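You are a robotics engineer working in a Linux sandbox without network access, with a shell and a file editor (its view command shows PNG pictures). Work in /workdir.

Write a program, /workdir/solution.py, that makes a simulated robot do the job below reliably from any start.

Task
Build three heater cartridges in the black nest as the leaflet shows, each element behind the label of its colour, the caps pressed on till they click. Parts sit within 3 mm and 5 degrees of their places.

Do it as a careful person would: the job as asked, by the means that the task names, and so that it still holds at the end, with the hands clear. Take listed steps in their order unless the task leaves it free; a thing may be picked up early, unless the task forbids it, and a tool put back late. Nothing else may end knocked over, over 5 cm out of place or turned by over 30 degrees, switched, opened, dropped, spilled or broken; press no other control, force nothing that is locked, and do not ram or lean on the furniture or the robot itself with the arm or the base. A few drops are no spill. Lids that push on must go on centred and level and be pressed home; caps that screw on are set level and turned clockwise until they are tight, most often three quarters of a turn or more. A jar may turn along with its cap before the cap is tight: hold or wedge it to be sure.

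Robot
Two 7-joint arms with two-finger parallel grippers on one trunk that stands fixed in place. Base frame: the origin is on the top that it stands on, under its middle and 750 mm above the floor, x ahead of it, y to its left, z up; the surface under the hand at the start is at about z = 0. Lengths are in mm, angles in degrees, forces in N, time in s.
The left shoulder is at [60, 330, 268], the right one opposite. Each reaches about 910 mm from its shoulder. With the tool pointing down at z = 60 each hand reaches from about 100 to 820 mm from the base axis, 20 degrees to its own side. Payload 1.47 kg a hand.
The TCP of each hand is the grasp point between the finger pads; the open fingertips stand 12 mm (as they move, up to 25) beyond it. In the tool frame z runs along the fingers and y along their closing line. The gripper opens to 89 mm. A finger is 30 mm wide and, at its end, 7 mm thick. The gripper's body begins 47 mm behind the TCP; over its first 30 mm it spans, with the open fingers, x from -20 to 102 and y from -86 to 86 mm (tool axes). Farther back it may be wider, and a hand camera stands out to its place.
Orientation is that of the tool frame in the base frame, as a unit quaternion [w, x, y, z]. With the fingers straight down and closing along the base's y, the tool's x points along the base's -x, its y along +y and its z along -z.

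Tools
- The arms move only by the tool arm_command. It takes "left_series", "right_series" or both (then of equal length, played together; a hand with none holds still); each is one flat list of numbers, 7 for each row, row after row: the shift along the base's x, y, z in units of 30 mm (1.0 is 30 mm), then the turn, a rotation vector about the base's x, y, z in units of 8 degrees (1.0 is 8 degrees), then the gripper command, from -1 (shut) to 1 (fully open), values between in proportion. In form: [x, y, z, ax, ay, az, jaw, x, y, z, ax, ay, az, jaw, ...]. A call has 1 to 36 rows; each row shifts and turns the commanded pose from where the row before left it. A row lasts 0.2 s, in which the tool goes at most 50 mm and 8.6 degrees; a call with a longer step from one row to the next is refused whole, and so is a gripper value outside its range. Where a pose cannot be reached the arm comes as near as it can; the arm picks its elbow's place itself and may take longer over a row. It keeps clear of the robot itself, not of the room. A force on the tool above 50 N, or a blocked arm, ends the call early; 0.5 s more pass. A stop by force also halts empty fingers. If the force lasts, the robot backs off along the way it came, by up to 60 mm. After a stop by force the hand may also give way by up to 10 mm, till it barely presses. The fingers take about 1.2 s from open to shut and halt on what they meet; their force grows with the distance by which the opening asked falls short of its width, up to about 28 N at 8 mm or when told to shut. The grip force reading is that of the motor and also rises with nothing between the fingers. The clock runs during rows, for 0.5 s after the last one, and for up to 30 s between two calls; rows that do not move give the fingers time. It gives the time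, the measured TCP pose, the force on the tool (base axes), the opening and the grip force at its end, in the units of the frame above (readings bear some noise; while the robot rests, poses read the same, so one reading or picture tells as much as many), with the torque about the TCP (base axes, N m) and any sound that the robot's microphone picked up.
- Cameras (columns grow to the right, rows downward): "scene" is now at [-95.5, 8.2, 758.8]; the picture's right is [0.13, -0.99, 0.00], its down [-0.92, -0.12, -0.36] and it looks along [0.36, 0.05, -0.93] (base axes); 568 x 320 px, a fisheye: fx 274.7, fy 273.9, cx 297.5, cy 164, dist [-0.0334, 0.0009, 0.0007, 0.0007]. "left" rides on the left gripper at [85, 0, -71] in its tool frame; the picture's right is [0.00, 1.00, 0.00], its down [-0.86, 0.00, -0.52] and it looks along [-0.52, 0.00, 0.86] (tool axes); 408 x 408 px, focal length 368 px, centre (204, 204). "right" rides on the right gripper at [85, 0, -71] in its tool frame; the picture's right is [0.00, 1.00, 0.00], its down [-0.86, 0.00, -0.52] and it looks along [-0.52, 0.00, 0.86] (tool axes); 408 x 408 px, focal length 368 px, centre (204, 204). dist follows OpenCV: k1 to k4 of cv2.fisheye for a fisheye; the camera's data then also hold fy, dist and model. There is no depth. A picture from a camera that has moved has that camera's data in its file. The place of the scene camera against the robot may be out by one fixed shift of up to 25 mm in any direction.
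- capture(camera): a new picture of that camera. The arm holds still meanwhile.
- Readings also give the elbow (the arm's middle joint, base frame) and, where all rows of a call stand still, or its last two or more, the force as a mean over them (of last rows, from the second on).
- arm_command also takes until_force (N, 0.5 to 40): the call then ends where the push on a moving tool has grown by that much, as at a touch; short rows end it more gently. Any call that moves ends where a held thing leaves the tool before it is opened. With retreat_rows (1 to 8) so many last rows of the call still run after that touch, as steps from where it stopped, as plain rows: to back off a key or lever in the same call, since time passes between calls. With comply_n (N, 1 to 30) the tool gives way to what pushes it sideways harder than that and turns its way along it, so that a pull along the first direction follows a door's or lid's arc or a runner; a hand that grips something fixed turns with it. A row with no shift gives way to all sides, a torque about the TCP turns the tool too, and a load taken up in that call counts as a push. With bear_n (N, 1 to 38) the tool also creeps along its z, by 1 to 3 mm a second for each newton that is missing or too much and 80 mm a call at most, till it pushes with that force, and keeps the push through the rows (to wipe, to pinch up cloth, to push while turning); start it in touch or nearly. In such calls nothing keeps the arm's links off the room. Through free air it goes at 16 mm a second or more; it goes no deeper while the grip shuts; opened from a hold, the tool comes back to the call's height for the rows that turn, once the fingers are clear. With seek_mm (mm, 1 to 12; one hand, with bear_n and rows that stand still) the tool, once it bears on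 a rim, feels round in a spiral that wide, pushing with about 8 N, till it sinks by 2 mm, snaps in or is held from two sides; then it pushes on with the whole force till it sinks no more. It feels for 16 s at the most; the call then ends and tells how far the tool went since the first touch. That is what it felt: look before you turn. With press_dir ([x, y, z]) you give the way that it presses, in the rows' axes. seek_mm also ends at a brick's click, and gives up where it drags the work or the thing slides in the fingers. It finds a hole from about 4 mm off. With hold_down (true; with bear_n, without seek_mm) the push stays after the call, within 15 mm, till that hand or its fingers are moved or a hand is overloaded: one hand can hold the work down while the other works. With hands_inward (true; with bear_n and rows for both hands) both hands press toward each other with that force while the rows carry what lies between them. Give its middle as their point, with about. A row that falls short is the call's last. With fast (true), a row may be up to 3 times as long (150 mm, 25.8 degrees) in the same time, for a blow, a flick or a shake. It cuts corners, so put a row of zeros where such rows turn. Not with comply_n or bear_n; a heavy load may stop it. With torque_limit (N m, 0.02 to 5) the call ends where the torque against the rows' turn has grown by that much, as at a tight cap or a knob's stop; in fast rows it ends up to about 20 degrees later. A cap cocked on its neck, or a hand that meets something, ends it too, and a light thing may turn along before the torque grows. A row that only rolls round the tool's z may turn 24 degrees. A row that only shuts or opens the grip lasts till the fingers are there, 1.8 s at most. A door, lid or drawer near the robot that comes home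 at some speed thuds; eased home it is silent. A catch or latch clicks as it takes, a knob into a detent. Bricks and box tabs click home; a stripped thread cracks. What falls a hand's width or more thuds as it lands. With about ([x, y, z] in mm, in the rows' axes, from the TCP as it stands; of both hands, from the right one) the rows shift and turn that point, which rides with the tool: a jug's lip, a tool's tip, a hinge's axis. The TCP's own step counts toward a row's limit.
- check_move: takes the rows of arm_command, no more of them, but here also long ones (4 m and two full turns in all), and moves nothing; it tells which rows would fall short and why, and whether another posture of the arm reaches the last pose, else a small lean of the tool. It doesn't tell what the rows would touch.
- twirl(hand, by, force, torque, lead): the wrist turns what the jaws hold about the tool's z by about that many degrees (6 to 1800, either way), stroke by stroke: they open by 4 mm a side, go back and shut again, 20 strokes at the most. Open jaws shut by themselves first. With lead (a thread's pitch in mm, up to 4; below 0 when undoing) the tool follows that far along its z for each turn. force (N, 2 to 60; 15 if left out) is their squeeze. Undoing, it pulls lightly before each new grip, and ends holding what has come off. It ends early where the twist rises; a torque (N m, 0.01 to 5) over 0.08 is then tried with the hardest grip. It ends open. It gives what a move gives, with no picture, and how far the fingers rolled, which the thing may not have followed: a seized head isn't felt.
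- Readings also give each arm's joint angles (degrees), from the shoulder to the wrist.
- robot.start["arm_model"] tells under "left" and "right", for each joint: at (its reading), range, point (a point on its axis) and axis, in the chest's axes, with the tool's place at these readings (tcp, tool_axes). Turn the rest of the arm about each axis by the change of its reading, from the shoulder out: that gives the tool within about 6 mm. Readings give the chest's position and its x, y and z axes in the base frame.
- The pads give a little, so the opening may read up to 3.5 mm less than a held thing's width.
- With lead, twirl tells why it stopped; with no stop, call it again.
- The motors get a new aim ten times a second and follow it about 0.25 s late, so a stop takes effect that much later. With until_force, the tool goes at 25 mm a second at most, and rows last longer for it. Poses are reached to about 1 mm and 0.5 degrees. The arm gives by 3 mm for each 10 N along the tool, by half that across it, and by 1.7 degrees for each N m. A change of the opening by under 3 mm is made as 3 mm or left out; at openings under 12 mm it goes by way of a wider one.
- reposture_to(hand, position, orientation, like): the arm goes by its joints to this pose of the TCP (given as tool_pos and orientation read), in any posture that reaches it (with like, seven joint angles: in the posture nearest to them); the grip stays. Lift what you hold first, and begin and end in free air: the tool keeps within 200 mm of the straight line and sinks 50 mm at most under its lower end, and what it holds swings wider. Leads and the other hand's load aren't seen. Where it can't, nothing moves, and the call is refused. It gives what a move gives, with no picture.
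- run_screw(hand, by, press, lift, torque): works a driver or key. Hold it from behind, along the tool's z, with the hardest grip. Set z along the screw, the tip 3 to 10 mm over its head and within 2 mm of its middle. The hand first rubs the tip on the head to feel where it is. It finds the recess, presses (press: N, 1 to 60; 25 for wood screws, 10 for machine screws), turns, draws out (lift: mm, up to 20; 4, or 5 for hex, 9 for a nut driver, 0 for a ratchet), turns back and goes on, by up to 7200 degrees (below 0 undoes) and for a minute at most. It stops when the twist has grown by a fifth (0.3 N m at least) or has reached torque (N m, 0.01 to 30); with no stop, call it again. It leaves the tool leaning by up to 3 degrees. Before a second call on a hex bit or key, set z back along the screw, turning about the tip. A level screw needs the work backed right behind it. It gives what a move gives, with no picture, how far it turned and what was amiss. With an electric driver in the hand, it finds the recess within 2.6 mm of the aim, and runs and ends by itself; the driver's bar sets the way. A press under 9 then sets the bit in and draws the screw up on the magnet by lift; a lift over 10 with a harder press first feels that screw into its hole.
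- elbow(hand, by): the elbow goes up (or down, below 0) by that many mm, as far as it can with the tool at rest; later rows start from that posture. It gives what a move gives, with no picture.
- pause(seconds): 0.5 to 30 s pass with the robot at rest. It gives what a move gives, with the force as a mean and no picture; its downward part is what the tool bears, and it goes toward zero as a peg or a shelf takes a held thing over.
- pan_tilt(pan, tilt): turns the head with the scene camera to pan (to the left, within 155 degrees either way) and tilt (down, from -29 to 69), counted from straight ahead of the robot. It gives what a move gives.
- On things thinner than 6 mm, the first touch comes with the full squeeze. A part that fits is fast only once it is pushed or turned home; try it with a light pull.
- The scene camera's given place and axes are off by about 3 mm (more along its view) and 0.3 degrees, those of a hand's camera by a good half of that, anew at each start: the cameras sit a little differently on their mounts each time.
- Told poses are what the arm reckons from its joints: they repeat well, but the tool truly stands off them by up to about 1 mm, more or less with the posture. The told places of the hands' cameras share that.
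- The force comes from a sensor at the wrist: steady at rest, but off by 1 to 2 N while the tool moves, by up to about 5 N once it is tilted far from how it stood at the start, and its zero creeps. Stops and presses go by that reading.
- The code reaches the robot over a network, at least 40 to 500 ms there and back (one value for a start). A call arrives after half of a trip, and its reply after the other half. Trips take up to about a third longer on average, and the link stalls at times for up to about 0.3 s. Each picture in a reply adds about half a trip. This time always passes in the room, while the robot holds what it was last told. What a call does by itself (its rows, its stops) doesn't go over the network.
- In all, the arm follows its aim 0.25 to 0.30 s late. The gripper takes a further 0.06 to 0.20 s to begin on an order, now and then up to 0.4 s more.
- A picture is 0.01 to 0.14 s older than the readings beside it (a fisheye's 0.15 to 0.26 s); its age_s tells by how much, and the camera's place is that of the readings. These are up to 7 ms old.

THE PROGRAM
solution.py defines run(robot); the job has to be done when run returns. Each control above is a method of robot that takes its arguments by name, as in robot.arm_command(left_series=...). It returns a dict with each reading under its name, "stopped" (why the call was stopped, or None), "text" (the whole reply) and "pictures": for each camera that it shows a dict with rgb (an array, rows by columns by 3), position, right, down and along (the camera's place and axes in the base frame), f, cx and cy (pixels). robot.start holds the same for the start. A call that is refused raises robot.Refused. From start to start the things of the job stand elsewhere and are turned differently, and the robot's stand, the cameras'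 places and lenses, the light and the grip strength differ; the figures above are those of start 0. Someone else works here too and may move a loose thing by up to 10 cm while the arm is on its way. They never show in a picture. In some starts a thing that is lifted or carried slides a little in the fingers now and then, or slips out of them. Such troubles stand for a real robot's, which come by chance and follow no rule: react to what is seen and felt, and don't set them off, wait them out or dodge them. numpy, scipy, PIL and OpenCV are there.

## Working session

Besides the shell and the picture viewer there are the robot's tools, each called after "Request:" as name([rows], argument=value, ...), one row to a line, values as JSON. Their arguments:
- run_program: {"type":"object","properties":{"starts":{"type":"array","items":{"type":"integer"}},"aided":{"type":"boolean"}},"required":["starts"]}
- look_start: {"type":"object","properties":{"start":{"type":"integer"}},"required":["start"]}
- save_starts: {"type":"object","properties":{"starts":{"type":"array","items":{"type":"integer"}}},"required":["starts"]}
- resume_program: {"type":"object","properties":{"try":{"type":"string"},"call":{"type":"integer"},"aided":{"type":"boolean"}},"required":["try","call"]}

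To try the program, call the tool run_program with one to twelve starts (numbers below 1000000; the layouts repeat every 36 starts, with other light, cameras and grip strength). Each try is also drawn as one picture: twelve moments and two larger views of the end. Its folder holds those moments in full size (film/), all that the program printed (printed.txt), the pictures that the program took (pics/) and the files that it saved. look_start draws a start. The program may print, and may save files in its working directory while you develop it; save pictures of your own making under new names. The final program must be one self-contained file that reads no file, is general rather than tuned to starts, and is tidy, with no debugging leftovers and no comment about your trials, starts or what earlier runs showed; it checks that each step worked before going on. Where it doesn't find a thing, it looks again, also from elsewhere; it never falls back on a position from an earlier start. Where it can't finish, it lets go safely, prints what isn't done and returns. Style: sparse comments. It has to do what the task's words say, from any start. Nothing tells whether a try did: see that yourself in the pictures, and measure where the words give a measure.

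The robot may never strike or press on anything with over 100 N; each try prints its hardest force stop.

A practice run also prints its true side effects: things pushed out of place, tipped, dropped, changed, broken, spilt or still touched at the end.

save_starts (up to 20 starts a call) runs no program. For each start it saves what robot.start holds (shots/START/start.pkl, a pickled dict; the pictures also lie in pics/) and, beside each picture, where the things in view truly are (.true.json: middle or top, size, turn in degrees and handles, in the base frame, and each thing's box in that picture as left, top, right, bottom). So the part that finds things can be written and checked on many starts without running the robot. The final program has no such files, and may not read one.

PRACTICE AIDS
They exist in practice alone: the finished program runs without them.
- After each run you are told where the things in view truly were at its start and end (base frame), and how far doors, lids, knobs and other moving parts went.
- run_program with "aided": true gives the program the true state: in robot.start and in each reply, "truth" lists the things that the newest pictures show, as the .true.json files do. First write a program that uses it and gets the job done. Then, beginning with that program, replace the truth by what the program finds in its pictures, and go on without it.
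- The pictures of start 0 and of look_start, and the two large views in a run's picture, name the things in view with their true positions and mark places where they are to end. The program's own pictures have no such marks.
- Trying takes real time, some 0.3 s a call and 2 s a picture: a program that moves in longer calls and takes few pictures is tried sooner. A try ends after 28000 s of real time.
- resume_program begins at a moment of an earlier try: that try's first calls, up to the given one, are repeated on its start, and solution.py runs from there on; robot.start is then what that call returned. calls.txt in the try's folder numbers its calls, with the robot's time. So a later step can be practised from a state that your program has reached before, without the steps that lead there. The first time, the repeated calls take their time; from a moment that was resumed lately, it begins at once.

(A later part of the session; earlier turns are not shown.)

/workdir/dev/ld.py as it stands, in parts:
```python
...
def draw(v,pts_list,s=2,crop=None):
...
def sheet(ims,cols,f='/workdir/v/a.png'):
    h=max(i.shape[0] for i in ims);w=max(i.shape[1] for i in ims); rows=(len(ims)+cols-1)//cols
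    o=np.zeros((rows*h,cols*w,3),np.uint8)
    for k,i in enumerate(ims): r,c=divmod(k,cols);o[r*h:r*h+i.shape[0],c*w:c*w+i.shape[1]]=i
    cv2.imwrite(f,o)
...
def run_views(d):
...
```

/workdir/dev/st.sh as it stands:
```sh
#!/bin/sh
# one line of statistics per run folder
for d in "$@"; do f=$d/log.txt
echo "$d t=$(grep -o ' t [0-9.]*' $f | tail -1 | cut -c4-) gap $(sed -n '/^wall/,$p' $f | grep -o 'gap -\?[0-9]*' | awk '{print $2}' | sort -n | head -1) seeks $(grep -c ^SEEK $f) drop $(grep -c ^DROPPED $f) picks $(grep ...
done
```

Request:
run_program(starts=[0,2,7,39,40,41,44,45,46,49,51,53], aided=true)

```text
start 0: the program ran to its end; ended at 759 s after 420 calls; force stops 0; side effects: none; picture: runs/017_start0/film.png
truly, at the start (base frame, mm): cartridge barrel middle [225.0, 56.0, 26.0], turned -167.0 degrees; red heater element middle [360.0, 68.0, 33.0], turned -92.0 degrees; wick tube middle [170.0, 29.0, 20.0], turned 40.0 degrees; silicone seal middle [195.0, -132.0, 4.0], turned 59.0 degrees; cartridge barrel middle [424.0, 140.0, 26.0], turned 142.0 degrees; yellow heater element middle [277.0, 219.0, 33.0], turned -115.0 degrees; wick tube middle [445.0, 14.0, 20.0], turned -176.0 degrees; silicone seal middle [390.0, -11.0, 4.0], turned 133.0 degrees; cartridge barrel middle [389.0, -255.0, 26.0], turned -82.0 degrees; blue heater element middle [152.0, 121.0, 33.0], turned 10.0 degrees; wick tube middle [47.0, -199.0, 20.0], turned 178.0 degrees; silicone seal middle [367.0, -106.0, 4.0], turned -11.0 degrees; end cap middle [208.0, -295.0, 8.0], turned -76.0 degrees; end cap middle [310.0, -435.0, 8.0], turned -69.0 degrees; end cap middle [366.0, -351.0, 8.0], turned -162.0 degrees; leaflet middle [618.0, -71.0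, 133.0], turned -87.0 degrees
truly, at the end (base frame, mm): cartridge barrel middle [297.0, -18.0, 32.0], turned 34.0 degrees; red heater element middle [360.0, 68.0, 33.0], turned -92.0 degrees; wick tube middle [170.0, 29.0, 20.0], turned 40.0 degrees; silicone seal middle [195.0, -132.0, 4.0], turned 59.0 degrees; cartridge barrel middle [298.0, -80.0, 32.0], turned 111.0 degrees; yellow heater element middle [277.0, 219.0, 33.0], turned -115.0 degrees; wick tube middle [445.0, 14.0, 20.0], turned -176.0 degrees; silicone seal middle [390.0, -11.0, 4.0], turned 133.0 degrees; cartridge barrel middle [414.0, -229.0, 15.0], turned -75.0 degrees; blue heater element middle [152.0, 121.0, 33.0], turned 10.0 degrees; wick tube middle [376.0, -528.0, 12.0], turned 103.0 degrees; silicone seal middle [367.0, -106.0, 4.0], turned -11.0 degrees; end cap middle [449.0, -385.0, 8.0], turned -103.0 degrees; end cap middle [245.0, -486.0, 20.0], turned 140.0 degrees; end cap middle [366.0, -351.0, 8.0], turned -162.0 degrees
Stopped: too many attempts failed
Not done: still to be fitted are 1 x barrel, 3 x wick, 3 x seal, 3 x cap, 1 x red, 1 x yellow, 1 x blue

start 2: the program ran to its end; ended at 787 s after 402 calls; force stops 0; side effects: none; picture: runs/017_start2/film.png
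truly, at the start (base frame, mm): cartridge barrel middle [399.0, 476.0, 26.0], turned 72.0 degrees; wick tube middle [341.0, -8.0, 20.0], turned -126.0 degrees; silicone seal middle [247.0, -82.0, 4.0], turned -147.0 degrees; cartridge barrel middle [380.0, 200.0, 26.0], turned 41.0 degrees; yellow heater element middle [330.0, 271.0, 33.0], turned -120.0 degrees; wick tube middle [291.0, -153.0, 20.0], turned 11.0 degrees; silicone seal middle [216.0, 97.0, 4.0], turned 113.0 degrees; cartridge barrel middle [149.0, 122.0, 26.0], turned 36.0 degrees; wick tube middle [262.0, 282.0, 20.0], turned -180.0 degrees; silicone seal middle [429.0, 77.0, 4.0], turned 153.0 degrees; end cap middle [99.0, -105.0, 8.0], turned -94.0 degrees; end cap middle [347.0, -98.0, 8.0], turned -76.0 degrees; end cap middle [345.0, -226.0, 8.0], turned -132.0 degrees; leaflet middle [579.0, 48.0, 133.0], turned -87.0 degrees
truly, at the end (base frame, mm): cartridge barrel middle [297.0, 120.0, 32.0], turned 6.0 degrees; red heater element middle [296.0, 182.0, 43.0], turned -140.0 degrees; wick tube middle [323.0, -74.0, 12.0], turned -63.0 degrees; silicone seal middle [216.0, -98.0, 4.0], turned -109.0 degrees; cartridge barrel middle [297.0, 57.0, 32.0], turned 12.0 degrees; yellow heater element middle [297.0, 120.0, 43.0], turned -148.0 degrees; silicone seal middle [216.0, 97.0, 4.0], turned 113.0 degrees; cartridge barrel middle [297.0, 182.0, 32.0], turned 90.0 degrees; wick tube middle [297.0, 182.0, 35.0], turned 159.0 degrees; end cap middle [99.0, -105.0, 8.0], turned -94.0 degrees; end cap middle [347.0, -98.0, 8.0], turned -77.0 degrees; end cap middle [345.0, -226.0, 8.0], turned -132.0 degrees; stock carton middle [647.0, -400.0, 50.0], turned -87.0 degrees
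Stopped: too many attempts failed
Not done: still to be fitted are 1 x wick, 3 x seal, 3 x cap

start 7: the program ran to its end; ended at 234 s after 146 calls; force stops 0; side effects: none; picture: runs/017_start7/film.png
truly, at the start (base frame, mm): cartridge barrel middle [271.0, 193.0, 26.0], turned -155.0 degrees; red heater element middle [302.0, 252.0, 33.0], turned -89.0 degrees; wick tube middle [205.0, -24.0, 20.0], turned -7.0 degrees; silicone seal middle [390.0, 27.0, 4.0], turned -107.0 degrees; cartridge barrel middle [379.0, 182.0, 26.0], turned -74.0 degrees; yellow heater element middle [462.0, 312.0, 33.0], turned -37.0 degrees; wick tube middle [392.0, -156.0, 20.0], turned 48.0 degrees; silicone seal middle [48.0, -230.0, 4.0], turned -100.0 degrees; cartridge barrel middle [192.0, 68.0, 26.0], turned -66.0 degrees; blue heater element middle [84.0, 210.0, 33.0], turned -50.0 degrees; wick tube middle [248.0, -142.0, 20.0], turned -68.0 degrees; silicone seal middle [408.0, -62.0, 4.0], turned 150.0 degrees; end cap middle [264.0, -224.0, 8.0], turned -101.0 degrees; end cap middle [399.0, -229.0, 8.0], turned 39.0 degrees; end cap middle [298.0, -310.0, 8.0], turned -98.0 degrees; leaflet middle [556.0, 43.0, 133.0], turned -89.0 degrees
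truly, at the end (base frame, mm): cartridge barrel middle [337.0, 370.0, 16.0], turned -82.0 degrees; red heater element middle [303.0, 296.0, 33.0], turned -79.0 degrees; wick tube middle [205.0, -24.0, 20.0], turned -7.0 degrees; cartridge barrel middle [297.0, 20.0, 32.0], turned -57.0 degrees; yellow heater element middle [462.0, 312.0, 33.0], turned -37.0 degrees; wick tube middle [392.0, -156.0, 20.0], turned 48.0 degrees; silicone seal middle [48.0, -230.0, 4.0], turned -100.0 degrees; cartridge barrel middle [297.0, 81.0, 32.0], turned -49.0 degrees; blue heater element middle [84.0, 210.0, 33.0], turned -50.0 degrees; wick tube middle [248.0, -142.0, 20.0], turned -68.0 degrees; end cap middle [264.0, -224.0, 8.0], turned -101.0 degrees; end cap middle [399.0, -229.0, 8.0], turned 39.0 degrees; end cap middle [298.0, -310.0, 8.0], turned -98.0 degrees; stock carton middle [647.0, -500.0, 50.0], turned -87.0 degrees
Stopped: too many attempts failed
Not done: still to be fitted are 1 x barrel, 3 x wick, 3 x seal, 3 x cap, 1 x red, 1 x yellow, 1 x blue

start 39: the program ran to its end; ended at 638 s after 386 calls; force stops 0; side effects: none; picture: runs/017_start39/film.png
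truly, at the start (base frame, mm): cartridge barrel middle [271.0, 149.0, 26.0], turned 72.0 degrees; red heater element middle [199.0, 116.0, 33.0], turned -43.0 degrees; wick tube middle [426.0, -457.0, 20.0], turned 12.0 degrees; silicone seal middle [243.0, -268.0, 4.0], turned 21.0 degrees; cartridge barrel middle [336.0, 154.0, 26.0], turned 101.0 degrees; yellow heater element middle [454.0, 134.0, 33.0], turned -72.0 degrees; wick tube middle [450.0, -59.0, 20.0], turned 165.0 degrees; silicone seal middle [421.0, -312.0, 4.0], turned -45.0 degrees; cartridge barrel middle [199.0, -67.0, 26.0], turned -63.0 degrees; blue heater element middle [121.0, 186.0, 33.0], turned -83.0 degrees; wick tube middle [179.0, -264.0, 20.0], turned -141.0 degrees; silicone seal middle [337.0, -210.0, 4.0], turned 47.0 degrees; end cap middle [236.0, -387.0, 8.0], turned -127.0 degrees; end cap middle [414.0, -256.0, 8.0], turned -91.0 degrees; end cap middle [337.0, -352.0, 8.0], turned -92.0 degrees; leaflet middle [615.0, -78.0, 133.0], turned -93.0 degrees
truly, at the end (base frame, mm): cartridge barrel middle [298.0, 32.0, 32.0], turned 61.0 degrees; cartridge barrel middle [297.0, -29.0, 32.0], turned 75.0 degrees; cartridge barrel middle [297.0, -92.0, 32.0], turned -52.0 degrees; blue heater element middle [297.0, -92.0, 43.0], turned -77.0 degrees; end cap middle [298.0, 32.0, 59.0], turned -52.0 degrees; end cap middle [297.0, -29.0, 59.0], turned -96.0 degrees; end cap middle [297.0, -92.0, 59.0], turned -43.0 degrees; stock carton middle [647.0, -550.0, 50.0], turned -87.0 degrees
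All three cartridges are built.

start 40: the program ran to its end; ended at 686 s after 401 calls; force stops 0; side effects: none; picture: runs/017_start40/film.png
truly, at the start (base frame, mm): cartridge barrel middle [361.0, 124.0, 26.0], turned 108.0 degrees; red heater element middle [445.0, 190.0, 33.0], turned 112.0 degrees; wick tube middle [391.0, 33.0, 20.0], turned 86.0 degrees; silicone seal middle [290.0, -281.0, 4.0], turned -43.0 degrees; cartridge barrel middle [219.0, 139.0, 26.0], turned -123.0 degrees; yellow heater element middle [315.0, 292.0, 33.0], turned -76.0 degrees; wick tube middle [280.0, -393.0, 20.0], turned -47.0 degrees; silicone seal middle [430.0, -70.0, 4.0], turned 19.0 degrees; cartridge barrel middle [446.0, 307.0, 26.0], turned 15.0 degrees; blue heater element middle [164.0, 265.0, 33.0], turned -44.0 degrees; wick tube middle [425.0, -192.0, 20.0], turned -43.0 degrees; silicone seal middle [416.0, 94.0, 4.0], turned -137.0 degrees; end cap middle [114.0, -202.0, 8.0], turned -60.0 degrees; end cap middle [188.0, -225.0, 8.0], turned -102.0 degrees; end cap middle [303.0, -335.0, 8.0], turned -82.0 degrees; leaflet middle [599.0, -91.0, 133.0], turned -91.0 degrees
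truly, at the end (base frame, mm): red heater element middle [297.0, 83.0, 43.0], turned 73.0 degrees; wick tube middle [297.0, 83.0, 35.0], turned 67.0 degrees; cartridge barrel middle [297.0, 82.0, 32.0], turned -119.0 degrees; yellow heater element middle [298.0, 20.0, 43.0], turned -124.0 degrees; cartridge barrel middle [297.0, 20.0, 32.0], turned -34.0 degrees; wick tube middle [298.0, 20.0, 35.0], turned -4.0 degrees; silicone seal middle [298.0, 20.0, 59.0], turned -139.0 degrees; end cap middle [297.0, 82.0, 59.0], turned -66.0 degrees; end cap middle [297.0, 20.0, 59.0], turned -55.0 degrees; end cap middle [297.0, -42.0, 59.0], turned -30.0 degrees; stock carton middle [647.0, -500.0, 50.0], turned -87.0 degrees; leaflet middle [599.0, -91.0, 133.0], turned -91.0 degrees
All three cartridges are built.

start 41: the program ran to its end; ended at 665 s after 395 calls; force stops 0; side effects: none; picture: runs/017_start41/film.png
truly, at the start (base frame, mm): cartridge barrel middle [237.0, -69.0, 26.0], turned 24.0 degrees; red heater element middle [239.0, 152.0, 33.0], turned -129.0 degrees; wick tube middle [286.0, -202.0, 20.0], turned 158.0 degrees; cartridge barrel middle [396.0, 13.0, 26.0], turned -143.0 degrees; yellow heater element middle [447.0, 226.0, 33.0], turned -94.0 degrees; wick tube middle [337.0, -369.0, 20.0], turned -140.0 degrees; silicone seal middle [440.0, -404.0, 4.0], turned -18.0 degrees; cartridge barrel middle [286.0, 218.0, 26.0], turned -53.0 degrees; blue heater element middle [182.0, 326.0, 33.0], turned -153.0 degrees; wick tube middle [86.0, -146.0, 20.0], turned 153.0 degrees; silicone seal middle [424.0, 129.0, 4.0], turned -30.0 degrees; end cap middle [234.0, -269.0, 8.0], turned -53.0 degrees; end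 cap middle [311.0, -273.0, 8.0], turned -112.0 degrees; end cap middle [486.0, -300.0, 8.0], turned -124.0 degrees; leaflet middle [622.0, 4.0, 133.0], turned -90.0 degrees
truly, at the end (base frame, mm): cartridge barrel middle [297.0, -41.0, 32.0], turned 17.0 degrees; red heater element middle [297.0, 82.0, 43.0], turned -110.0 degrees; wick tube middle [297.0, -42.0, 35.0], turned 178.0 degrees; silicone seal middle [297.0, 21.0, 59.0], turned 97.0 degrees; cartridge barrel middle [297.0, 20.0, 32.0], turned -154.0 degrees; yellow heater element middle [297.0, 21.0, 43.0], turned -136.0 degrees; wick tube middle [297.0, 21.0, 35.0], turned -75.0 degrees; silicone seal middle [298.0, -41.0, 59.0], turned 40.0 degrees; cartridge barrel middle [297.0, 82.0, 32.0], turned -61.0 degrees; blue heater element middle [298.0, -42.0, 43.0], turned 153.0 degrees; silicone seal middle [297.0, 82.0, 59.0], turned -45.0 degrees; end cap middle [297.0, 82.0, 59.0], turned -13.0 degrees; end cap middle [297.0, -41.0, 59.0], turned -75.0 degrees; end cap middle [297.0, 20.0, 59.0], turned -73.0 degrees; stock carton middle [647.0, -500.0, 50.0], turned -87.0 degrees
All three cartridges are built.

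start 44: the program ran to its end; ended at 717 s after 419 calls; force stops 0; side effects: none; picture: runs/017_start44/film.png
truly, at the start (base frame, mm): cartridge barrel middle [304.0, 214.0, 26.0], turned -86.0 degrees; red heater element middle [330.0, 261.0, 33.0], turned 78.0 degrees; wick tube middle [173.0, -344.0, 20.0], turned 84.0 degrees; silicone seal middle [411.0, -29.0, 4.0], turned 91.0 degrees; cartridge barrel middle [49.0, 190.0, 26.0], turned 94.0 degrees; yellow heater element middle [370.0, 333.0, 33.0], turned -81.0 degrees; wick tube middle [433.0, -260.0, 20.0], turned -123.0 degrees; silicone seal middle [448.0, -364.0, 4.0], turned 28.0 degrees; cartridge barrel middle [180.0, -1.0, 26.0], turned 33.0 degrees; blue heater element middle [258.0, 321.0, 33.0], turned 107.0 degrees; wick tube middle [448.0, -101.0, 20.0], turned -25.0 degrees; silicone seal middle [100.0, -143.0, 4.0], turned -104.0 degrees; end cap middle [104.0, -225.0, 8.0], turned -98.0 degrees; end cap middle [319.0, -165.0, 8.0], turned -60.0 degrees; end cap middle [263.0, -310.0, 8.0], turned -103.0 degrees; leaflet middle [626.0, 61.0, 133.0], turned -90.0 degrees
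truly, at the end (base frame, mm): cartridge barrel middle [297.0, 82.0, 32.0], turned -107.0 degrees; red heater element middle [297.0, 82.0, 43.0], turned 47.0 degrees; silicone seal middle [298.0, 20.0, 59.0], turned 107.0 degrees; cartridge barrel middle [297.0, -42.0, 32.0], turned 97.0 degrees; yellow heater element middle [298.0, 19.0, 43.0], turned -137.0 degrees; cartridge barrel middle [297.0, 20.0, 32.0], turned 49.0 degrees; blue heater element middle [297.0, -43.0, 43.0], turned 39.0 degrees; end cap middle [297.0, 82.0, 59.0], turned -106.0 degrees; end cap middle [297.0, -42.0, 59.0], turned -21.0 degrees; end cap middle [297.0, 20.0, 59.0], turned -53.0 degrees; stock carton middle [647.0, -500.0, 50.0], turned -87.0 degrees
All three cartridges are built.

start 45: the program ran to its end; ended at 634 s after 373 calls; force stops 0; side effects: none; picture: runs/017_start45/film.png
truly, at the start (base frame, mm): cartridge barrel middle [396.0, 459.0, 26.0], turned -126.0 degrees; red heater element middle [254.0, 435.0, 33.0], turned -106.0 degrees; wick tube middle [368.0, 149.0, 20.0], turned 34.0 degrees; silicone seal middle [399.0, 10.0, 4.0], turned -180.0 degrees; cartridge barrel middle [421.0, 96.0, 26.0], turned 11.0 degrees; yellow heater element middle [445.0, 304.0, 33.0], turned 179.0 degrees; wick tube middle [286.0, -43.0, 20.0], turned 4.0 degrees; silicone seal middle [137.0, 58.0, 4.0], turned -27.0 degrees; cartridge barrel middle [163.0, 184.0, 26.0], turned 83.0 degrees; blue heater element middle [234.0, 286.0, 33.0], turned -176.0 degrees; wick tube middle [186.0, -18.0, 20.0], turned -162.0 degrees; silicone seal middle [240.0, -40.0, 4.0], turned 46.0 degrees; end cap middle [200.0, -128.0, 8.0], turned -125.0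 degrees; end cap middle [268.0, -250.0, 8.0], turned 99.0 degrees; end cap middle [453.0, -204.0, 8.0], turned -118.0 degrees; leaflet middle [611.0, 238.0, 133.0], turned -85.0 degrees
truly, at the end (base frame, mm): cartridge barrel middle [298.0, 182.0, 32.0], turned -164.0 degrees; red heater element middle [297.0, 182.0, 43.0], turned -134.0 degrees; cartridge barrel middle [297.0, 120.0, 32.0], turned 7.0 degrees; yellow heater element middle [297.0, 120.0, 43.0], turned 150.0 degrees; silicone seal middle [298.0, 182.0, 59.0], turned 14.0 degrees; wick tube middle [297.0, 182.0, 35.0], turned -106.0 degrees; silicone seal middle [297.0, 121.0, 59.0], turned 62.0 degrees; end cap middle [298.0, 182.0, 59.0], turned -99.0 degrees; end cap middle [297.0, 58.0, 59.0], turned 137.0 degrees; end cap middle [297.0, 120.0, 59.0], turned -74.0 degrees; stock carton middle [647.0, -400.0, 50.0], turned -87.0 degrees; leaflet middle [611.0, 238.0, 133.0], turned -85.0 degrees
All three cartridges are built.

start 46: the program ran to its end; ended at 724 s after 386 calls; force stops 0; side effects: none; picture: runs/017_start46/film.png
truly, at the start (base frame, mm): cartridge barrel middle [277.0, 240.0, 26.0], turned 27.0 degrees; red heater element middle [349.0, 183.0, 33.0], turned -65.0 degrees; wick tube middle [434.0, 28.0, 20.0], turned 78.0 degrees; silicone seal middle [261.0, -170.0, 4.0], turned -113.0 degrees; cartridge barrel middle [430.0, 247.0, 26.0], turned 12.0 degrees; yellow heater element middle [350.0, 352.0, 33.0], turned -10.0 degrees; wick tube middle [67.0, -83.0, 20.0], turned -30.0 degrees; cartridge barrel middle [331.0, -139.0, 26.0], turned -85.0 degrees; blue heater element middle [218.0, 316.0, 33.0], turned -99.0 degrees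; wick tube middle [401.0, 173.0, 20.0], turned 40.0 degrees; silicone seal middle [462.0, -284.0, 4.0], turned 101.0 degrees; end cap middle [95.0, -177.0, 8.0], turned -103.0 degrees; end cap middle [226.0, -234.0, 8.0], turned -67.0 degrees; end cap middle [342.0, -313.0, 8.0], turned -126.0 degrees; leaflet middle [598.0, 6.0, 133.0], turned -86.0 degrees
truly, at the end (base frame, mm): cartridge barrel middle [297.0, 82.0, 32.0], turned 3.0 degrees; red heater element middle [297.0, 83.0, 43.0], turned -80.0 degrees; wick tube middle [298.0, 20.0, 35.0], turned 66.0 degrees; cartridge barrel middle [298.0, 20.0, 32.0], turned -25.0 degrees; yellow heater element middle [298.0, 20.0, 43.0], turned -63.0 degrees; wick tube middle [298.0, -42.0, 35.0], turned 5.0 degrees; silicone seal middle [297.0, 83.0, 59.0], turned -95.0 degrees; cartridge barrel middle [297.0, -42.0, 32.0], turned -50.0 degrees; blue heater element middle [298.0, -42.0, 43.0], turned -146.0 degrees; wick tube middle [297.0, 83.0, 35.0], turned 13.0 degrees; end cap middle [297.0, 82.0, 59.0], turned -120.0 degrees; end cap middle [298.0, 20.0, 59.0], turned -43.0 degrees; end cap middle [297.0, -42.0, 59.0], turned -79.0 degrees; stock carton middle [647.0, -500.0, 50.0], turned -87.0 degrees
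All three cartridges are built.

start 49: the program ran to its end; ended at 645 s after 395 calls; force stops 0; side effects: none; picture: runs/017_start49/film.png
truly, at the start (base frame, mm): cartridge barrel middle [348.0, 151.0, 26.0], turned -42.0 degrees; red heater element middle [312.0, 338.0, 33.0], turned -75.0 degrees; wick tube middle [96.0, 31.0, 20.0], turned -117.0 degrees; cartridge barrel middle [184.0, 77.0, 26.0], turned 121.0 degrees; yellow heater element middle [322.0, 282.0, 33.0], turned -93.0 degrees; wick tube middle [404.0, 31.0, 20.0], turned 13.0 degrees; silicone seal middle [311.0, -200.0, 4.0], turned 106.0 degrees; cartridge barrel middle [117.0, 211.0, 26.0], turned 129.0 degrees; blue heater element middle [183.0, 217.0, 33.0], turned 71.0 degrees; wick tube middle [375.0, -367.0, 20.0], turned 46.0 degrees; silicone seal middle [404.0, -70.0, 4.0], turned 65.0 degrees; end cap middle [149.0, -220.0, 8.0], turned -111.0 degrees; end cap middle [269.0, -352.0, 8.0], turned -59.0 degrees; end cap middle [493.0, -252.0, 8.0], turned 168.0 degrees; leaflet middle [597.0, 42.0, 133.0], turned -89.0 degrees
truly, at the end (base frame, mm): cartridge barrel middle [297.0, 20.0, 32.0], turned -65.0 degrees; red heater element middle [297.0, 81.0, 43.0], turned -123.0 degrees; wick tube middle [296.0, 81.0, 35.0], turned -33.0 degrees; cartridge barrel middle [296.0, 82.0, 32.0], turned 138.0 degrees; yellow heater element middle [298.0, 20.0, 43.0], turned -137.0 degrees; wick tube middle [298.0, 21.0, 35.0], turned 13.0 degrees; cartridge barrel middle [297.0, -42.0, 32.0], turned -176.0 degrees; end cap middle [296.0, 82.0, 59.0], turned -105.0 degrees; end cap middle [297.0, 20.0, 59.0], turned 0.0 degrees; end cap middle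 [297.0, -42.0, 59.0], turned -167.0 degrees; stock carton middle [647.0, -500.0, 50.0], turned -87.0 degrees
All three cartridges are built.

start 51: the program ran to its end; ended at 620 s after 360 calls; force stops 0; side effects: none; picture: runs/017_start51/film.png
truly, at the start (base frame, mm): cartridge barrel middle [449.0, 411.0, 26.0], turned -119.0 degrees; red heater element middle [443.0, 335.0, 33.0], turned -54.0 degrees; wick tube middle [202.0, 103.0, 20.0], turned -71.0 degrees; yellow heater element middle [395.0, 316.0, 33.0], turned -78.0 degrees; wick tube middle [365.0, -53.0, 20.0], turned 37.0 degrees; silicone seal middle [368.0, 74.0, 4.0], turned 15.0 degrees; cartridge barrel middle [428.0, 214.0, 26.0], turned 91.0 degrees; blue heater element middle [193.0, 312.0, 33.0], turned -169.0 degrees; wick tube middle [278.0, 239.0, 20.0], turned 55.0 degrees; end cap middle [162.0, -235.0, 8.0], turned -54.0 degrees; end cap middle [311.0, -290.0, 8.0], turned -113.0 degrees; end cap middle [333.0, -200.0, 8.0], turned 151.0 degrees; leaflet middle [623.0, 132.0, 133.0], turned -88.0 degrees
truly, at the end (base frame, mm): cartridge barrel middle [297.0, 70.0, 32.0], turned -173.0 degrees; red heater element middle [297.0, 133.0, 43.0], turned -89.0 degrees; wick tube middle [297.0, 70.0, 35.0], turned -61.0 degrees; silicone seal middle [297.0, 71.0, 59.0], turned -4.0 degrees; yellow heater element middle [297.0, 71.0, 43.0], turned -119.0 degrees; silicone seal middle [297.0, 133.0, 59.0], turned -18.0 degrees; cartridge barrel middle [297.0, 132.0, 32.0], turned 70.0 degrees; wick tube middle [296.0, 132.0, 35.0], turned 39.0 degrees; end cap middle [297.0, 132.0, 59.0], turned -35.0 degrees; end cap middle [297.0, 8.0,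 59.0], turned -68.0 degrees; end cap middle [297.0, 70.0, 59.0], turned -175.0 degrees; stock carton middle [647.0, -450.0, 50.0], turned -87.0 degrees
All three cartridges are built.

start 53: the program ran to its end; ended at 893 s after 488 calls; force stops 0; side effects: none; picture: runs/017_start53/film.png
truly, at the start (base frame, mm): cartridge barrel middle [286.0, 154.0, 26.0], turned -180.0 degrees; red heater element middle [407.0, 191.0, 33.0], turned -108.0 degrees; wick tube middle [261.0, -232.0, 20.0], turned -2.0 degrees; silicone seal middle [201.0, -293.0, 4.0], turned -72.0 degrees; cartridge barrel middle [172.0, 145.0, 26.0], turned -96.0 degrees; yellow heater element middle [328.0, 254.0, 33.0], turned -67.0 degrees; wick tube middle [148.0, -191.0, 20.0], turned -9.0 degrees; silicone seal middle [351.0, 39.0, 4.0], turned -166.0 degrees; cartridge barrel middle [117.0, 201.0, 26.0], turned 21.0 degrees; blue heater element middle [205.0, 269.0, 33.0], turned -148.0 degrees; wick tube middle [94.0, -174.0, 20.0], turned 23.0 degrees; silicone seal middle [163.0, 15.0, 4.0], turned -32.0 degrees; end cap middle [246.0, -359.0, 8.0], turned -94.0 degrees; end cap middle [315.0, -280.0, 8.0], turned -70.0 degrees; end cap middle [312.0, -364.0, 8.0], turned -91.0 degrees; leaflet middle [550.0, -100.0, 133.0], turned -107.0 degrees
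truly, at the end (base frame, mm): cartridge barrel middle [297.0, -30.0, 32.0], turned 162.0 degrees; cartridge barrel middle [297.0, 32.0, 32.0], turned -85.0 degrees; silicone seal middle [297.0, 33.0, 59.0], turned 140.0 degrees; cartridge barrel middle [297.0, -92.0, 32.0], turned 91.0 degrees; blue heater element middle [297.0, -91.0, 43.0], turned 174.0 degrees; silicone seal middle [297.0, -91.0, 59.0], turned -58.0 degrees; end cap middle [297.0, 32.0, 59.0], turned -28.0 degrees; end cap middle [297.0, -30.0, 59.0], turned -75.0 degrees; end cap middle [297.0, -92.0, 59.0], turned -38.0 degrees; leaflet middle [550.0, -100.0, 133.0], turned -107.0 degrees; stock carton middle [647.0, -550.0, 50.0], turned -87.0 degrees
All three cartridges are built.
```

```bash
cd /workdir; dev/st.sh runs/017_*; grep -v "^mouth" runs/017_start7/log.txt | grep -E "^(pick|DROP|looked|confirm|BUILT|aside|set down|held|refused|check)" | cut -c1-200 | tail -32
```

```text
runs/017_start0 t=759.0 gap 33 seeks 2 drop 0 picks 23 aside 21 refused 3 noroute 0 looked 19 thud 0  TROUBLE too many attempts failed
runs/017_start2 t=787.0 gap 24 seeks 2 drop 4 picks 25 aside 14 refused 0 noroute 0 looked 4 thud 3  TROUBLE too many attempts failed
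runs/017_start39 t=637.7 gap 112 seeks 4 drop 0 picks 19 aside 4 refused 0 noroute 0 looked 0 thud 0  
runs/017_start40 t=686.2 gap 53 seeks 8 drop 0 picks 20 aside 3 refused 0 noroute 0 looked 2 thud 0  
runs/017_start41 t=665.0 gap 58 seeks 6 drop 0 picks 19 aside 4 refused 0 noroute 0 looked 0 thud 0  
runs/017_start44 t=716.6 gap 47 seeks 6 drop 0 picks 21 aside 5 refused 0 noroute 0 looked 1 thud 0  
runs/017_start45 t=634.0 gap 26 seeks 8 drop 0 picks 18 aside 2 refused 0 noroute 0 looked 1 thud 0  
runs/017_start46 t=724.3 gap 63 seeks 4 drop 0 picks 19 aside 3 refused 0 noroute 0 looked 1 thud 0  
runs/017_start49 t=645.2 gap 49 seeks 4 drop 0 picks 19 aside 4 refused 0 noroute 0 looked 0 thud 0  
runs/017_start51 t=619.8 gap 20 seeks 5 drop 0 picks 17 aside 2 refused 0 noroute 0 looked 0 thud 0  
runs/017_start53 t=892.5 gap 91 seeks 4 drop 1 picks 27 aside 7 refused 5 noroute 0 looked 6 thud 1  
runs/017_start7 t=233.6 gap 178 seeks 0 drop 1 picks 16 aside 2 refused 0 noroute 0 looked 2 thud 1  TROUBLE too many attempts failed
held [-0.04  0.   54.61] [ 0.  0. -1.] seen [-0.41  0.14  0.  ] 0.81
BUILT barrel 1
pick red upright [301.67 251.63  -0.  ] left -17.97 0 cost 27.15 back 20
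confirm red [301.67 251.63  -0.  ] [301.52 251.51   0.  ] upright 0.73
held [ 0.32  0.   77.34] [ 0.  0. -1.] seen [ 0.18 -0.1  -0.  ] 0.65
aside Pose(at=array([302.09, 295.98,  77.34]), yaw=-8.0, lean=-0.16053492808666936) upright [302.62 295.9   33.  ]
set down at 0.06
pick barrel lying [328.69 216.62  16.  ] left 350.29 20 cost 184.7 back 45
confirm barrel [328.69 216.62  16.  ] [329.06 215.95  16.  ] lying 0.83
held [21.47  0.    7.73] [-0.94  0.    0.34] seen [-0.16  0.07  0.  ] 0.95
aside Pose(at=array([345.66, 370.15,  30.6 ]), yaw=8.0, lean=19.996669024281232) lying [337.28 368.97  16.  ]
set down at 0.3
pick barrel lying [363.02 372.59  16.  ] left 8.0 0 cost 177.06 back 45
confirm barrel [363.02 372.59  16.  ] [310.83 366.7   16.  ] lying 0.84
pick barrel lying [310.83 366.7   16.  ] left 7.79 33 cost 22.31 back 45
confirm barrel [310.83 366.7   16.  ] [362.81 374.27  16.  ] lying 0.85
pick barrel lying [362.81 374.27  16.  ] left 7.83 0 cost 176.74 back 45
confirm barrel [362.81 374.27  16.  ] [311.15 366.56  16.  ] lying 0.85
pick barrel lying [311.15 366.56  16.  ] left 7.82 33 cost 22.31 back 45
confirm barrel [311.15 366.56  16.  ] [363.08 374.08  16.  ] lying 0.86
pick barrel lying [363.08 374.08  16.  ] left 7.79 0 cost 176.65 back 45
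confirm barrel [363.08 374.08  16.  ] [311.1  366.65  16.  ] lying 0.85
pick barrel lying [311.1  366.65  16.  ] left 7.8 33 cost 22.31 back 45
confirm barrel [311.1  366.65  16.  ] [362.88 374.05  16.  ] lying 0.85
pick barrel lying [362.88 374.05  16.  ] left 7.83 0 cost 176.62 back 45
confirm barrel [362.88 374.05  16.  ] [310.96 366.8   16.  ] lying 0.82
pick barrel lying [310.96 366.8   16.  ] left 7.83 33 cost 22.3 back 45
confirm barrel [310.96 366.8   16.  ] [362.66 374.07  16.  ] lying 0.84
pick barrel lying [362.66 374.07  16.  ] left 7.82 0 cost 176.5 back 45
confirm barrel [362.66 374.07  16.  ] [311.17 366.61  16.  ] lying 0.83
pick barrel lying [311.17 366.61  16.  ] left 7.86 33 cost 22.31 back 45
confirm barrel [311.17 366.61  16.  ] [362.67 374.13  16.  ] lying 0.86
```

```bash
cd /workdir && grep -E "^(pick|confirm|mouth|PIC)" runs/017_start7/log.txt | tail -22 | cut -c1-150; cd dev; python3 - <<'E'
from ld import *
V=run_views('/workdir/runs/017_start7')
sheet([draw(v,[],1) for v in V[-2:]],2)
E
cd ..;  grep -v "^mouth" runs/017_start2/log.txt | grep -E "^(pick|DROP|confirm|BUILT|aside|set down|held|refused|check)" | cut -c1-170 | tail -24; grep -v "^mouth" runs/017_start0/log.txt | grep -E "^(pick|DROP|confirm|BUILT|aside|set down|held|refused|check|X)" | cut -c1-170 | head -90
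```

```text
mouth barrel lying 0.76 0.84
confirm barrel [311.1  366.65  16.  ] [362.88 374.05  16.  ] lying 0.85
pick barrel lying [362.88 374.05  16.  ] left 7.83 0 cost 176.62 back 45
PIC 42 left
mouth cap upright 0.98 0.93
confirm barrel [362.88 374.05  16.  ] [310.96 366.8   16.  ] lying 0.82
pick barrel lying [310.96 366.8   16.  ] left 7.83 33 cost 22.3 back 45
PIC 43 left
mouth barrel lying 0.78 1.59
mouth barrel lying 0.77 0.99
mouth barrel lying 0.76 0.92
confirm barrel [310.96 366.8   16.  ] [362.66 374.07  16.  ] lying 0.84
pick barrel lying [362.66 374.07  16.  ] left 7.82 0 cost 176.5 back 45
PIC 44 left
mouth cap upright 0.98 0.93
confirm barrel [362.66 374.07  16.  ] [311.17 366.61  16.  ] lying 0.83
pick barrel lying [311.17 366.61  16.  ] left 7.86 33 cost 22.31 back 45
PIC 45 left
mouth barrel lying 0.78 1.53
mouth barrel lying 0.77 1.06
mouth barrel lying 0.76 0.82
confirm barrel [311.17 366.61  16.  ] [362.67 374.13  16.  ] lying 0.86
confirm seal [216.57 -97.87   0.  ] [216.85 -97.73   0.  ] upright 0.92
held [ 0.2   0.   26.76] [-0.  0. -1.] seen [ 0.11  0.73 -0.  ] 0.62
aside Pose(at=array([216.46, -98.03,  26.76]), yaw=56.0, lean=0.001679704521126015) upright [216.57 -97.87   4.  ]
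set down at -0.16
pick seal upright [216.57 -97.87   0.  ] right 56.0 0 cost 22.34 back 0
confirm seal [216.57 -97.87   0.  ] [216.53 -97.44   0.  ] upright 0.86
held [ 0.56  0.   26.88] [-0.  0. -1.] seen [-0.12  0.66 -0.  ] 0.6
aside Pose(at=array([216.26, -98.33,  26.88]), yaw=56.0, lean=0.012568501497078308) upright [216.57 -97.87   4.  ]
set down at -0.18
pick seal upright [216.57 -97.87   0.  ] right 56.0 0 cost 22.34 back 0
confirm seal [216.57 -97.87   0.  ] [216.65 -97.23   0.  ] upright 0.9
held [ 0.23  0.   27.21] [-0.  0. -1.] seen [-0.35  0.82  0.  ] 0.58
aside Pose(at=array([216.45, -98.05,  27.21]), yaw=56.0, lean=0.03582626435472181) upright [216.57 -97.87   4.  ]
set down at 2.79
pick seal upright [216.57 -97.87   0.  ] right 56.0 0 cost 22.34 back 0
confirm seal [216.57 -97.87   0.  ] [216.31 -97.99   0.  ] upright 0.92
held [ 0.32  0.   26.23] [-0.  0. -1.] seen [-0.66  0.76  0.  ] 0.56
aside Pose(at=array([216.41, -98.12,  26.23]), yaw=56.0, lean=0.04957922808623319) upright [216.57 -97.87   4.  ]
set down at -0.13
pick seal upright [216.57 -97.87   0.  ] right 56.0 0 cost 22.34 back 0
confirm seal [216.57 -97.87   0.  ] [216.23 -97.65  -0.  ] upright 0.88
held [ 0.03  0.   26.46] [-0.  0. -1.] seen [-0.14  0.74  0.  ] 0.61
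aside Pose(at=array([216.57, -97.87,  26.46]), yaw=56.0, lean=0.06613433768964133) upright [216.57 -97.87   4.  ]
set down at -0.16
pick barrel inverted [224.84  57.59  52.  ] left -133.85 30 cost 30.49 back 45
confirm barrel [224.84  57.59  52.  ] [224.9   55.74  -0.  ] upright 0.61
held [-11.49   0.     6.36] [0.5  0.   0.86] seen [-0.72  0.08  0.  ] 0.93
aside Pose(at=array([362.9 , 223.45,  29.14]), yaw=-114.0, lean=-59.8536384293794) lying [352.43 199.94  16.  ]
set down at -0.24
XLAID barrel 0 [352.43 199.94  16.  ] [-0.41 -0.91 -0.  ]
pick barrel inverted [ 390.68 -254.76   52.  ] right 57.8 30 cost 32.68 back 45
confirm by edges barrel [ 390.68 -254.76   52.  ] [ 389.48 -255.18   52.  ] 1.0 10813 []
held [-10.96   0.     5.58] [0.5  0.   0.87] seen [-0.41 -0.44  0.  ] 0.79
aside Pose(at=array([ 434.7 , -182.75,   28.28]), yaw=69.0, lean=-60.07141297596027) lying [ 443.79 -159.07   16.  ]
set down at -0.98
XLAID barrel 0 [ 443.79 -159.07   16.  ] [0.36 0.93 0.  ]
pick barrel lying [ 434.47 -183.34   16.  ] right 69.0 0 cost 191.63 back 45
confirm by edges barrel [ 434.47 -183.34   16.  ] [ 434.57 -182.96   16.  ] 0.99 8680 []
held [-26.31   0.    14.96] [1. 0. 0.] seen [ 0.68 -0.2   0.  ] 0.58
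aside Pose(at=array([ 398.38, -179.29,   30.99]), yaw=24.0, lean=-0.06070333565412511) lying [ 398.11 -179.41   16.  ]
set down at 0.11
XLAID barrel 1 [ 398.11 -179.41   16.  ] [0.91 0.41 0.  ]
pick wick inverted [  47.53 -200.41   40.  ] right 65.54 30 cost 17.53 back 45
confirm wick [  47.53 -200.41   40.  ] [  47.84 -197.67   -0.  ] upright 0.91
held [-5.77  0.   15.59] [0.5  0.   0.86] seen [ 0.56 -2.75 -0.  ] 0.39
aside Pose(at=array([ 344.08, -532.85,   25.22]), yaw=13.0, lean=-59.85232284053757) lying [ 373.88 -525.97   12.4 ]
set down at -0.12
XLAID wick 0 [ 373.88 -525.97   12.4 ] [0.97 0.22 0.  ]
pick cap inverted [ 206.54 -294.34   16.  ] right 13.65 30 cost 20.39 back 45
confirm cap [ 206.54 -294.34   16.  ] [ 210.34 -294.89    0.  ] upright 0.75
held [ 0.04  0.   15.65] [0.5  0.   0.86] seen [-0.11 -0.18  0.  ] 0.66
aside Pose(at=array([ 480.1 , -351.45,   27.22]), yaw=90.0, lean=-59.86603299832427) lying [ 480.1 -329.9   19.4]
set down at 1.38
XLAID cap 0 [ 480.1 -329.9   19.4] [0. 1. 0.]
pick cap lying [ 480.1 -337.9   19.4] right 90.0 0 cost 182.41 back 45
confirm by edges cap [ 480.1 -337.9   19.4] [ 480.32 -337.09   19.4 ] 0.69 4366 []
held [-7.97  0.   15.25] [1. 0. 0.] seen [ 0.12 -0.23 -0.  ] 0.61
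aside Pose(at=array([ 475.96, -388.35,   34.66]), yaw=-8.0, lean=-0.07996782593681928) lying [ 476.01 -388.35   19.4 ]
set down at -0.06
XLAID cap 1 [ 476.01 -388.35   19.4 ] [ 0.99 -0.14  0.  ]
pick cap inverted [ 311.3 -434.6   16. ] right -7.63 30 cost 22.62 back 45
confirm cap [ 311.3 -434.6   16. ] [ 311.4 -435.2    0. ] upright 0.68
held [ 0.32  0.   15.9 ] [0.5  0.   0.87] seen [0.77 0.58 0.  ] 0.51
aside Pose(at=array([ 261.88, -470.58,   27.07]), yaw=-130.0, lean=-60.03300540288174) lying [ 247.78 -487.38   19.4 ]
set down at 1.23
XLAID cap 0 [ 247.78 -487.38   19.4 ] [-0.64 -0.77  0.  ]
refused Pose(at=array([ 143.92, -210.  ,  230.  ]), yaw=30, lean=0.0) [ 81.18  14.64  -0.    98.21   0.01  67.15 111.18] it found no way there; nothing moved
refused Pose(at=array([ 143.92, -210.  ,  230.  ]), yaw=np.float64(30.000000000000014), lean=0.0) [ 81.18  14.64  -0.    98.21   0.01  67.15 111.18] it found no way there
refused Pose(at=array([ 143.92, -210.  ,  230.  ]), yaw=30, lean=0.0) [ 81.18  14.64  -0.    98.21   0.01  67.15 111.18] it found no way there; nothing moved
XFOUND [('seal', 'upright', [390.0, -10.0], 0.76), ('seal', 'upright', [367.0, -106.0], 0.75), ('wick', 'upright', [444.0, 13.0], 0.84), ('red', 'upright', [358.0, 68.0],
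pick barrel lying [338.71 177.94  16.  ] left 65.82 33 cost 30.15 back 45
confirm barrel [338.71 177.94  16.  ] [339.04 177.62  16.  ] lying 0.7
held [-26.21   0.    34.27] [ 0.84  0.   -0.54] seen [-0.01 -0.01  0.  ] 0.64
aside Pose(at=array([408.74, 240.79,  40.64]), yaw=-61.0, lean=-57.03484035036651) upright [415.77 228.11  26.  ]
set down at -0.04
pick barrel upright [415.77 228.11   0.  ] left -16.0 0 cost 29.1 back 45
confirm barrel [415.77 228.11   0.  ] [415.38 227.21   0.  ] upright 0.77
held [-0.15  0.   54.28] [ 0.  0. -1.] seen [-0.32  0.01  0.  ] 0.75
BUILT barrel 2
pick barrel upright [422.77 139.14   0.  ] left -72.77 0 cost 29.99 back 45
confirm barrel [422.77 139.14   0.  ] [423.26 140.25   0.  ] upright 0.83
held [-0.93  0.   54.99] [ 0.  0. -1.] seen [-0.62  0.03  0.  ] 0.74
BUILT barrel 1
pick barrel lying [ 375.72 -191.45   16.  ] right 23.78 0 cost 183.54 back 45
confirm barrel [ 375.72 -191.45   16.  ] [ 375.97 -190.54   16.  ] lying 0.75
held [-26.05   0.    15.38] [ 1.  0. -0.] seen [-0.4  -0.26  0.  ] 0.48
aside Pose(at=array([ 415.82, -227.9 ,   31.35]), yaw=16.0, lean=0.049405712445576455) lying [ 415.77 -227.91   16.  ]
set down at -0.35
pick barrel lying [ 390.77 -235.08   16.  ] right 16.0 -15 cost 175.92 back 20
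confirm barrel [ 390.77 -235.08   16.  ] [ 390.95 -235.3    16.  ] lying 0.85
held [-22.61   0.     8.89] [0.97 0.   0.26] seen [-0.55 -0.04 -0.  ] 0.47
aside Pose(at=array([ 409.58, -229.69,   30.4 ]), yaw=16.0, lean=-14.890870816615632) lying [ 415.77 -227.91   16.  ]
set down at 0.2
pick barrel lying [ 390.77 -235.08   16.  ] right 16.0 -15 cost 175.92 back 20
confirm barrel [ 390.77 -235.08   16.  ] [ 390.71 -235.91   16.  ] lying 0.85
held [-22.61   0.     8.92] [0.97 0.   0.26] seen [-0.48 -0.03  0.  ] 0.42
aside Pose(at=array([ 409.6 , -229.68,   30.4 ]), yaw=16.0, lean=-14.801853033702002) lying [ 415.77 -227.91   16.  ]
set down at -0.2
pick barrel lying [ 390.77 -235.08   16.  ] right 16.0 -15 cost 175.93 back 20
confirm barrel [ 390.77 -235.08   16.  ] [ 391.14 -235.23   16.  ] lying 0.85
held [-22.36   0.     9.27] [0.97 0.   0.26] seen [-0.94  0.07 -0.  ] 0.48
aside Pose(at=array([ 409.27, -229.78,   30.68]), yaw=16.0, lean=-14.81991670923233) lying [ 415.77 -227.91   16.  ]
set down at -0.18
pick barrel lying [ 390.77 -235.08   16.  ] right 16.0 -15 cost 175.93 back 20
confirm barrel [ 390.77 -235.08   16.  ] [ 390.9  -235.71   16.  ] lying 0.85
held [-22.96   0.     9.03] [0.97 0.   0.26] seen [-0.51 -0.02 -0.  ] 0.45
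aside Pose(at=array([ 409.88, -229.6 ,   30.62]), yaw=16.0, lean=-14.871166827199943) lying [ 415.77 -227.91   16.  ]
set down at -0.02
pick barrel lying [ 390.77 -235.08   16.  ] right 16.0 -15 cost 175.94 back 20
confirm barrel [ 390.77 -235.08   16.  ] [ 390.74 -235.22   16.  ] lying 0.85
held [-23.     0.     9.47] [0.97 0.   0.26] seen [-0.24 -0.05  0.  ] 0.46
aside Pose(at=array([ 409.81, -229.62,   31.05]), yaw=16.0, lean=-14.848541896495533) lying [ 415.77 -227.91   16.  ]
set down at -0.15
pick barrel lying [ 390.77 -235.08   16.  ] right 16.0 -15 cost 175.91 back 20
```

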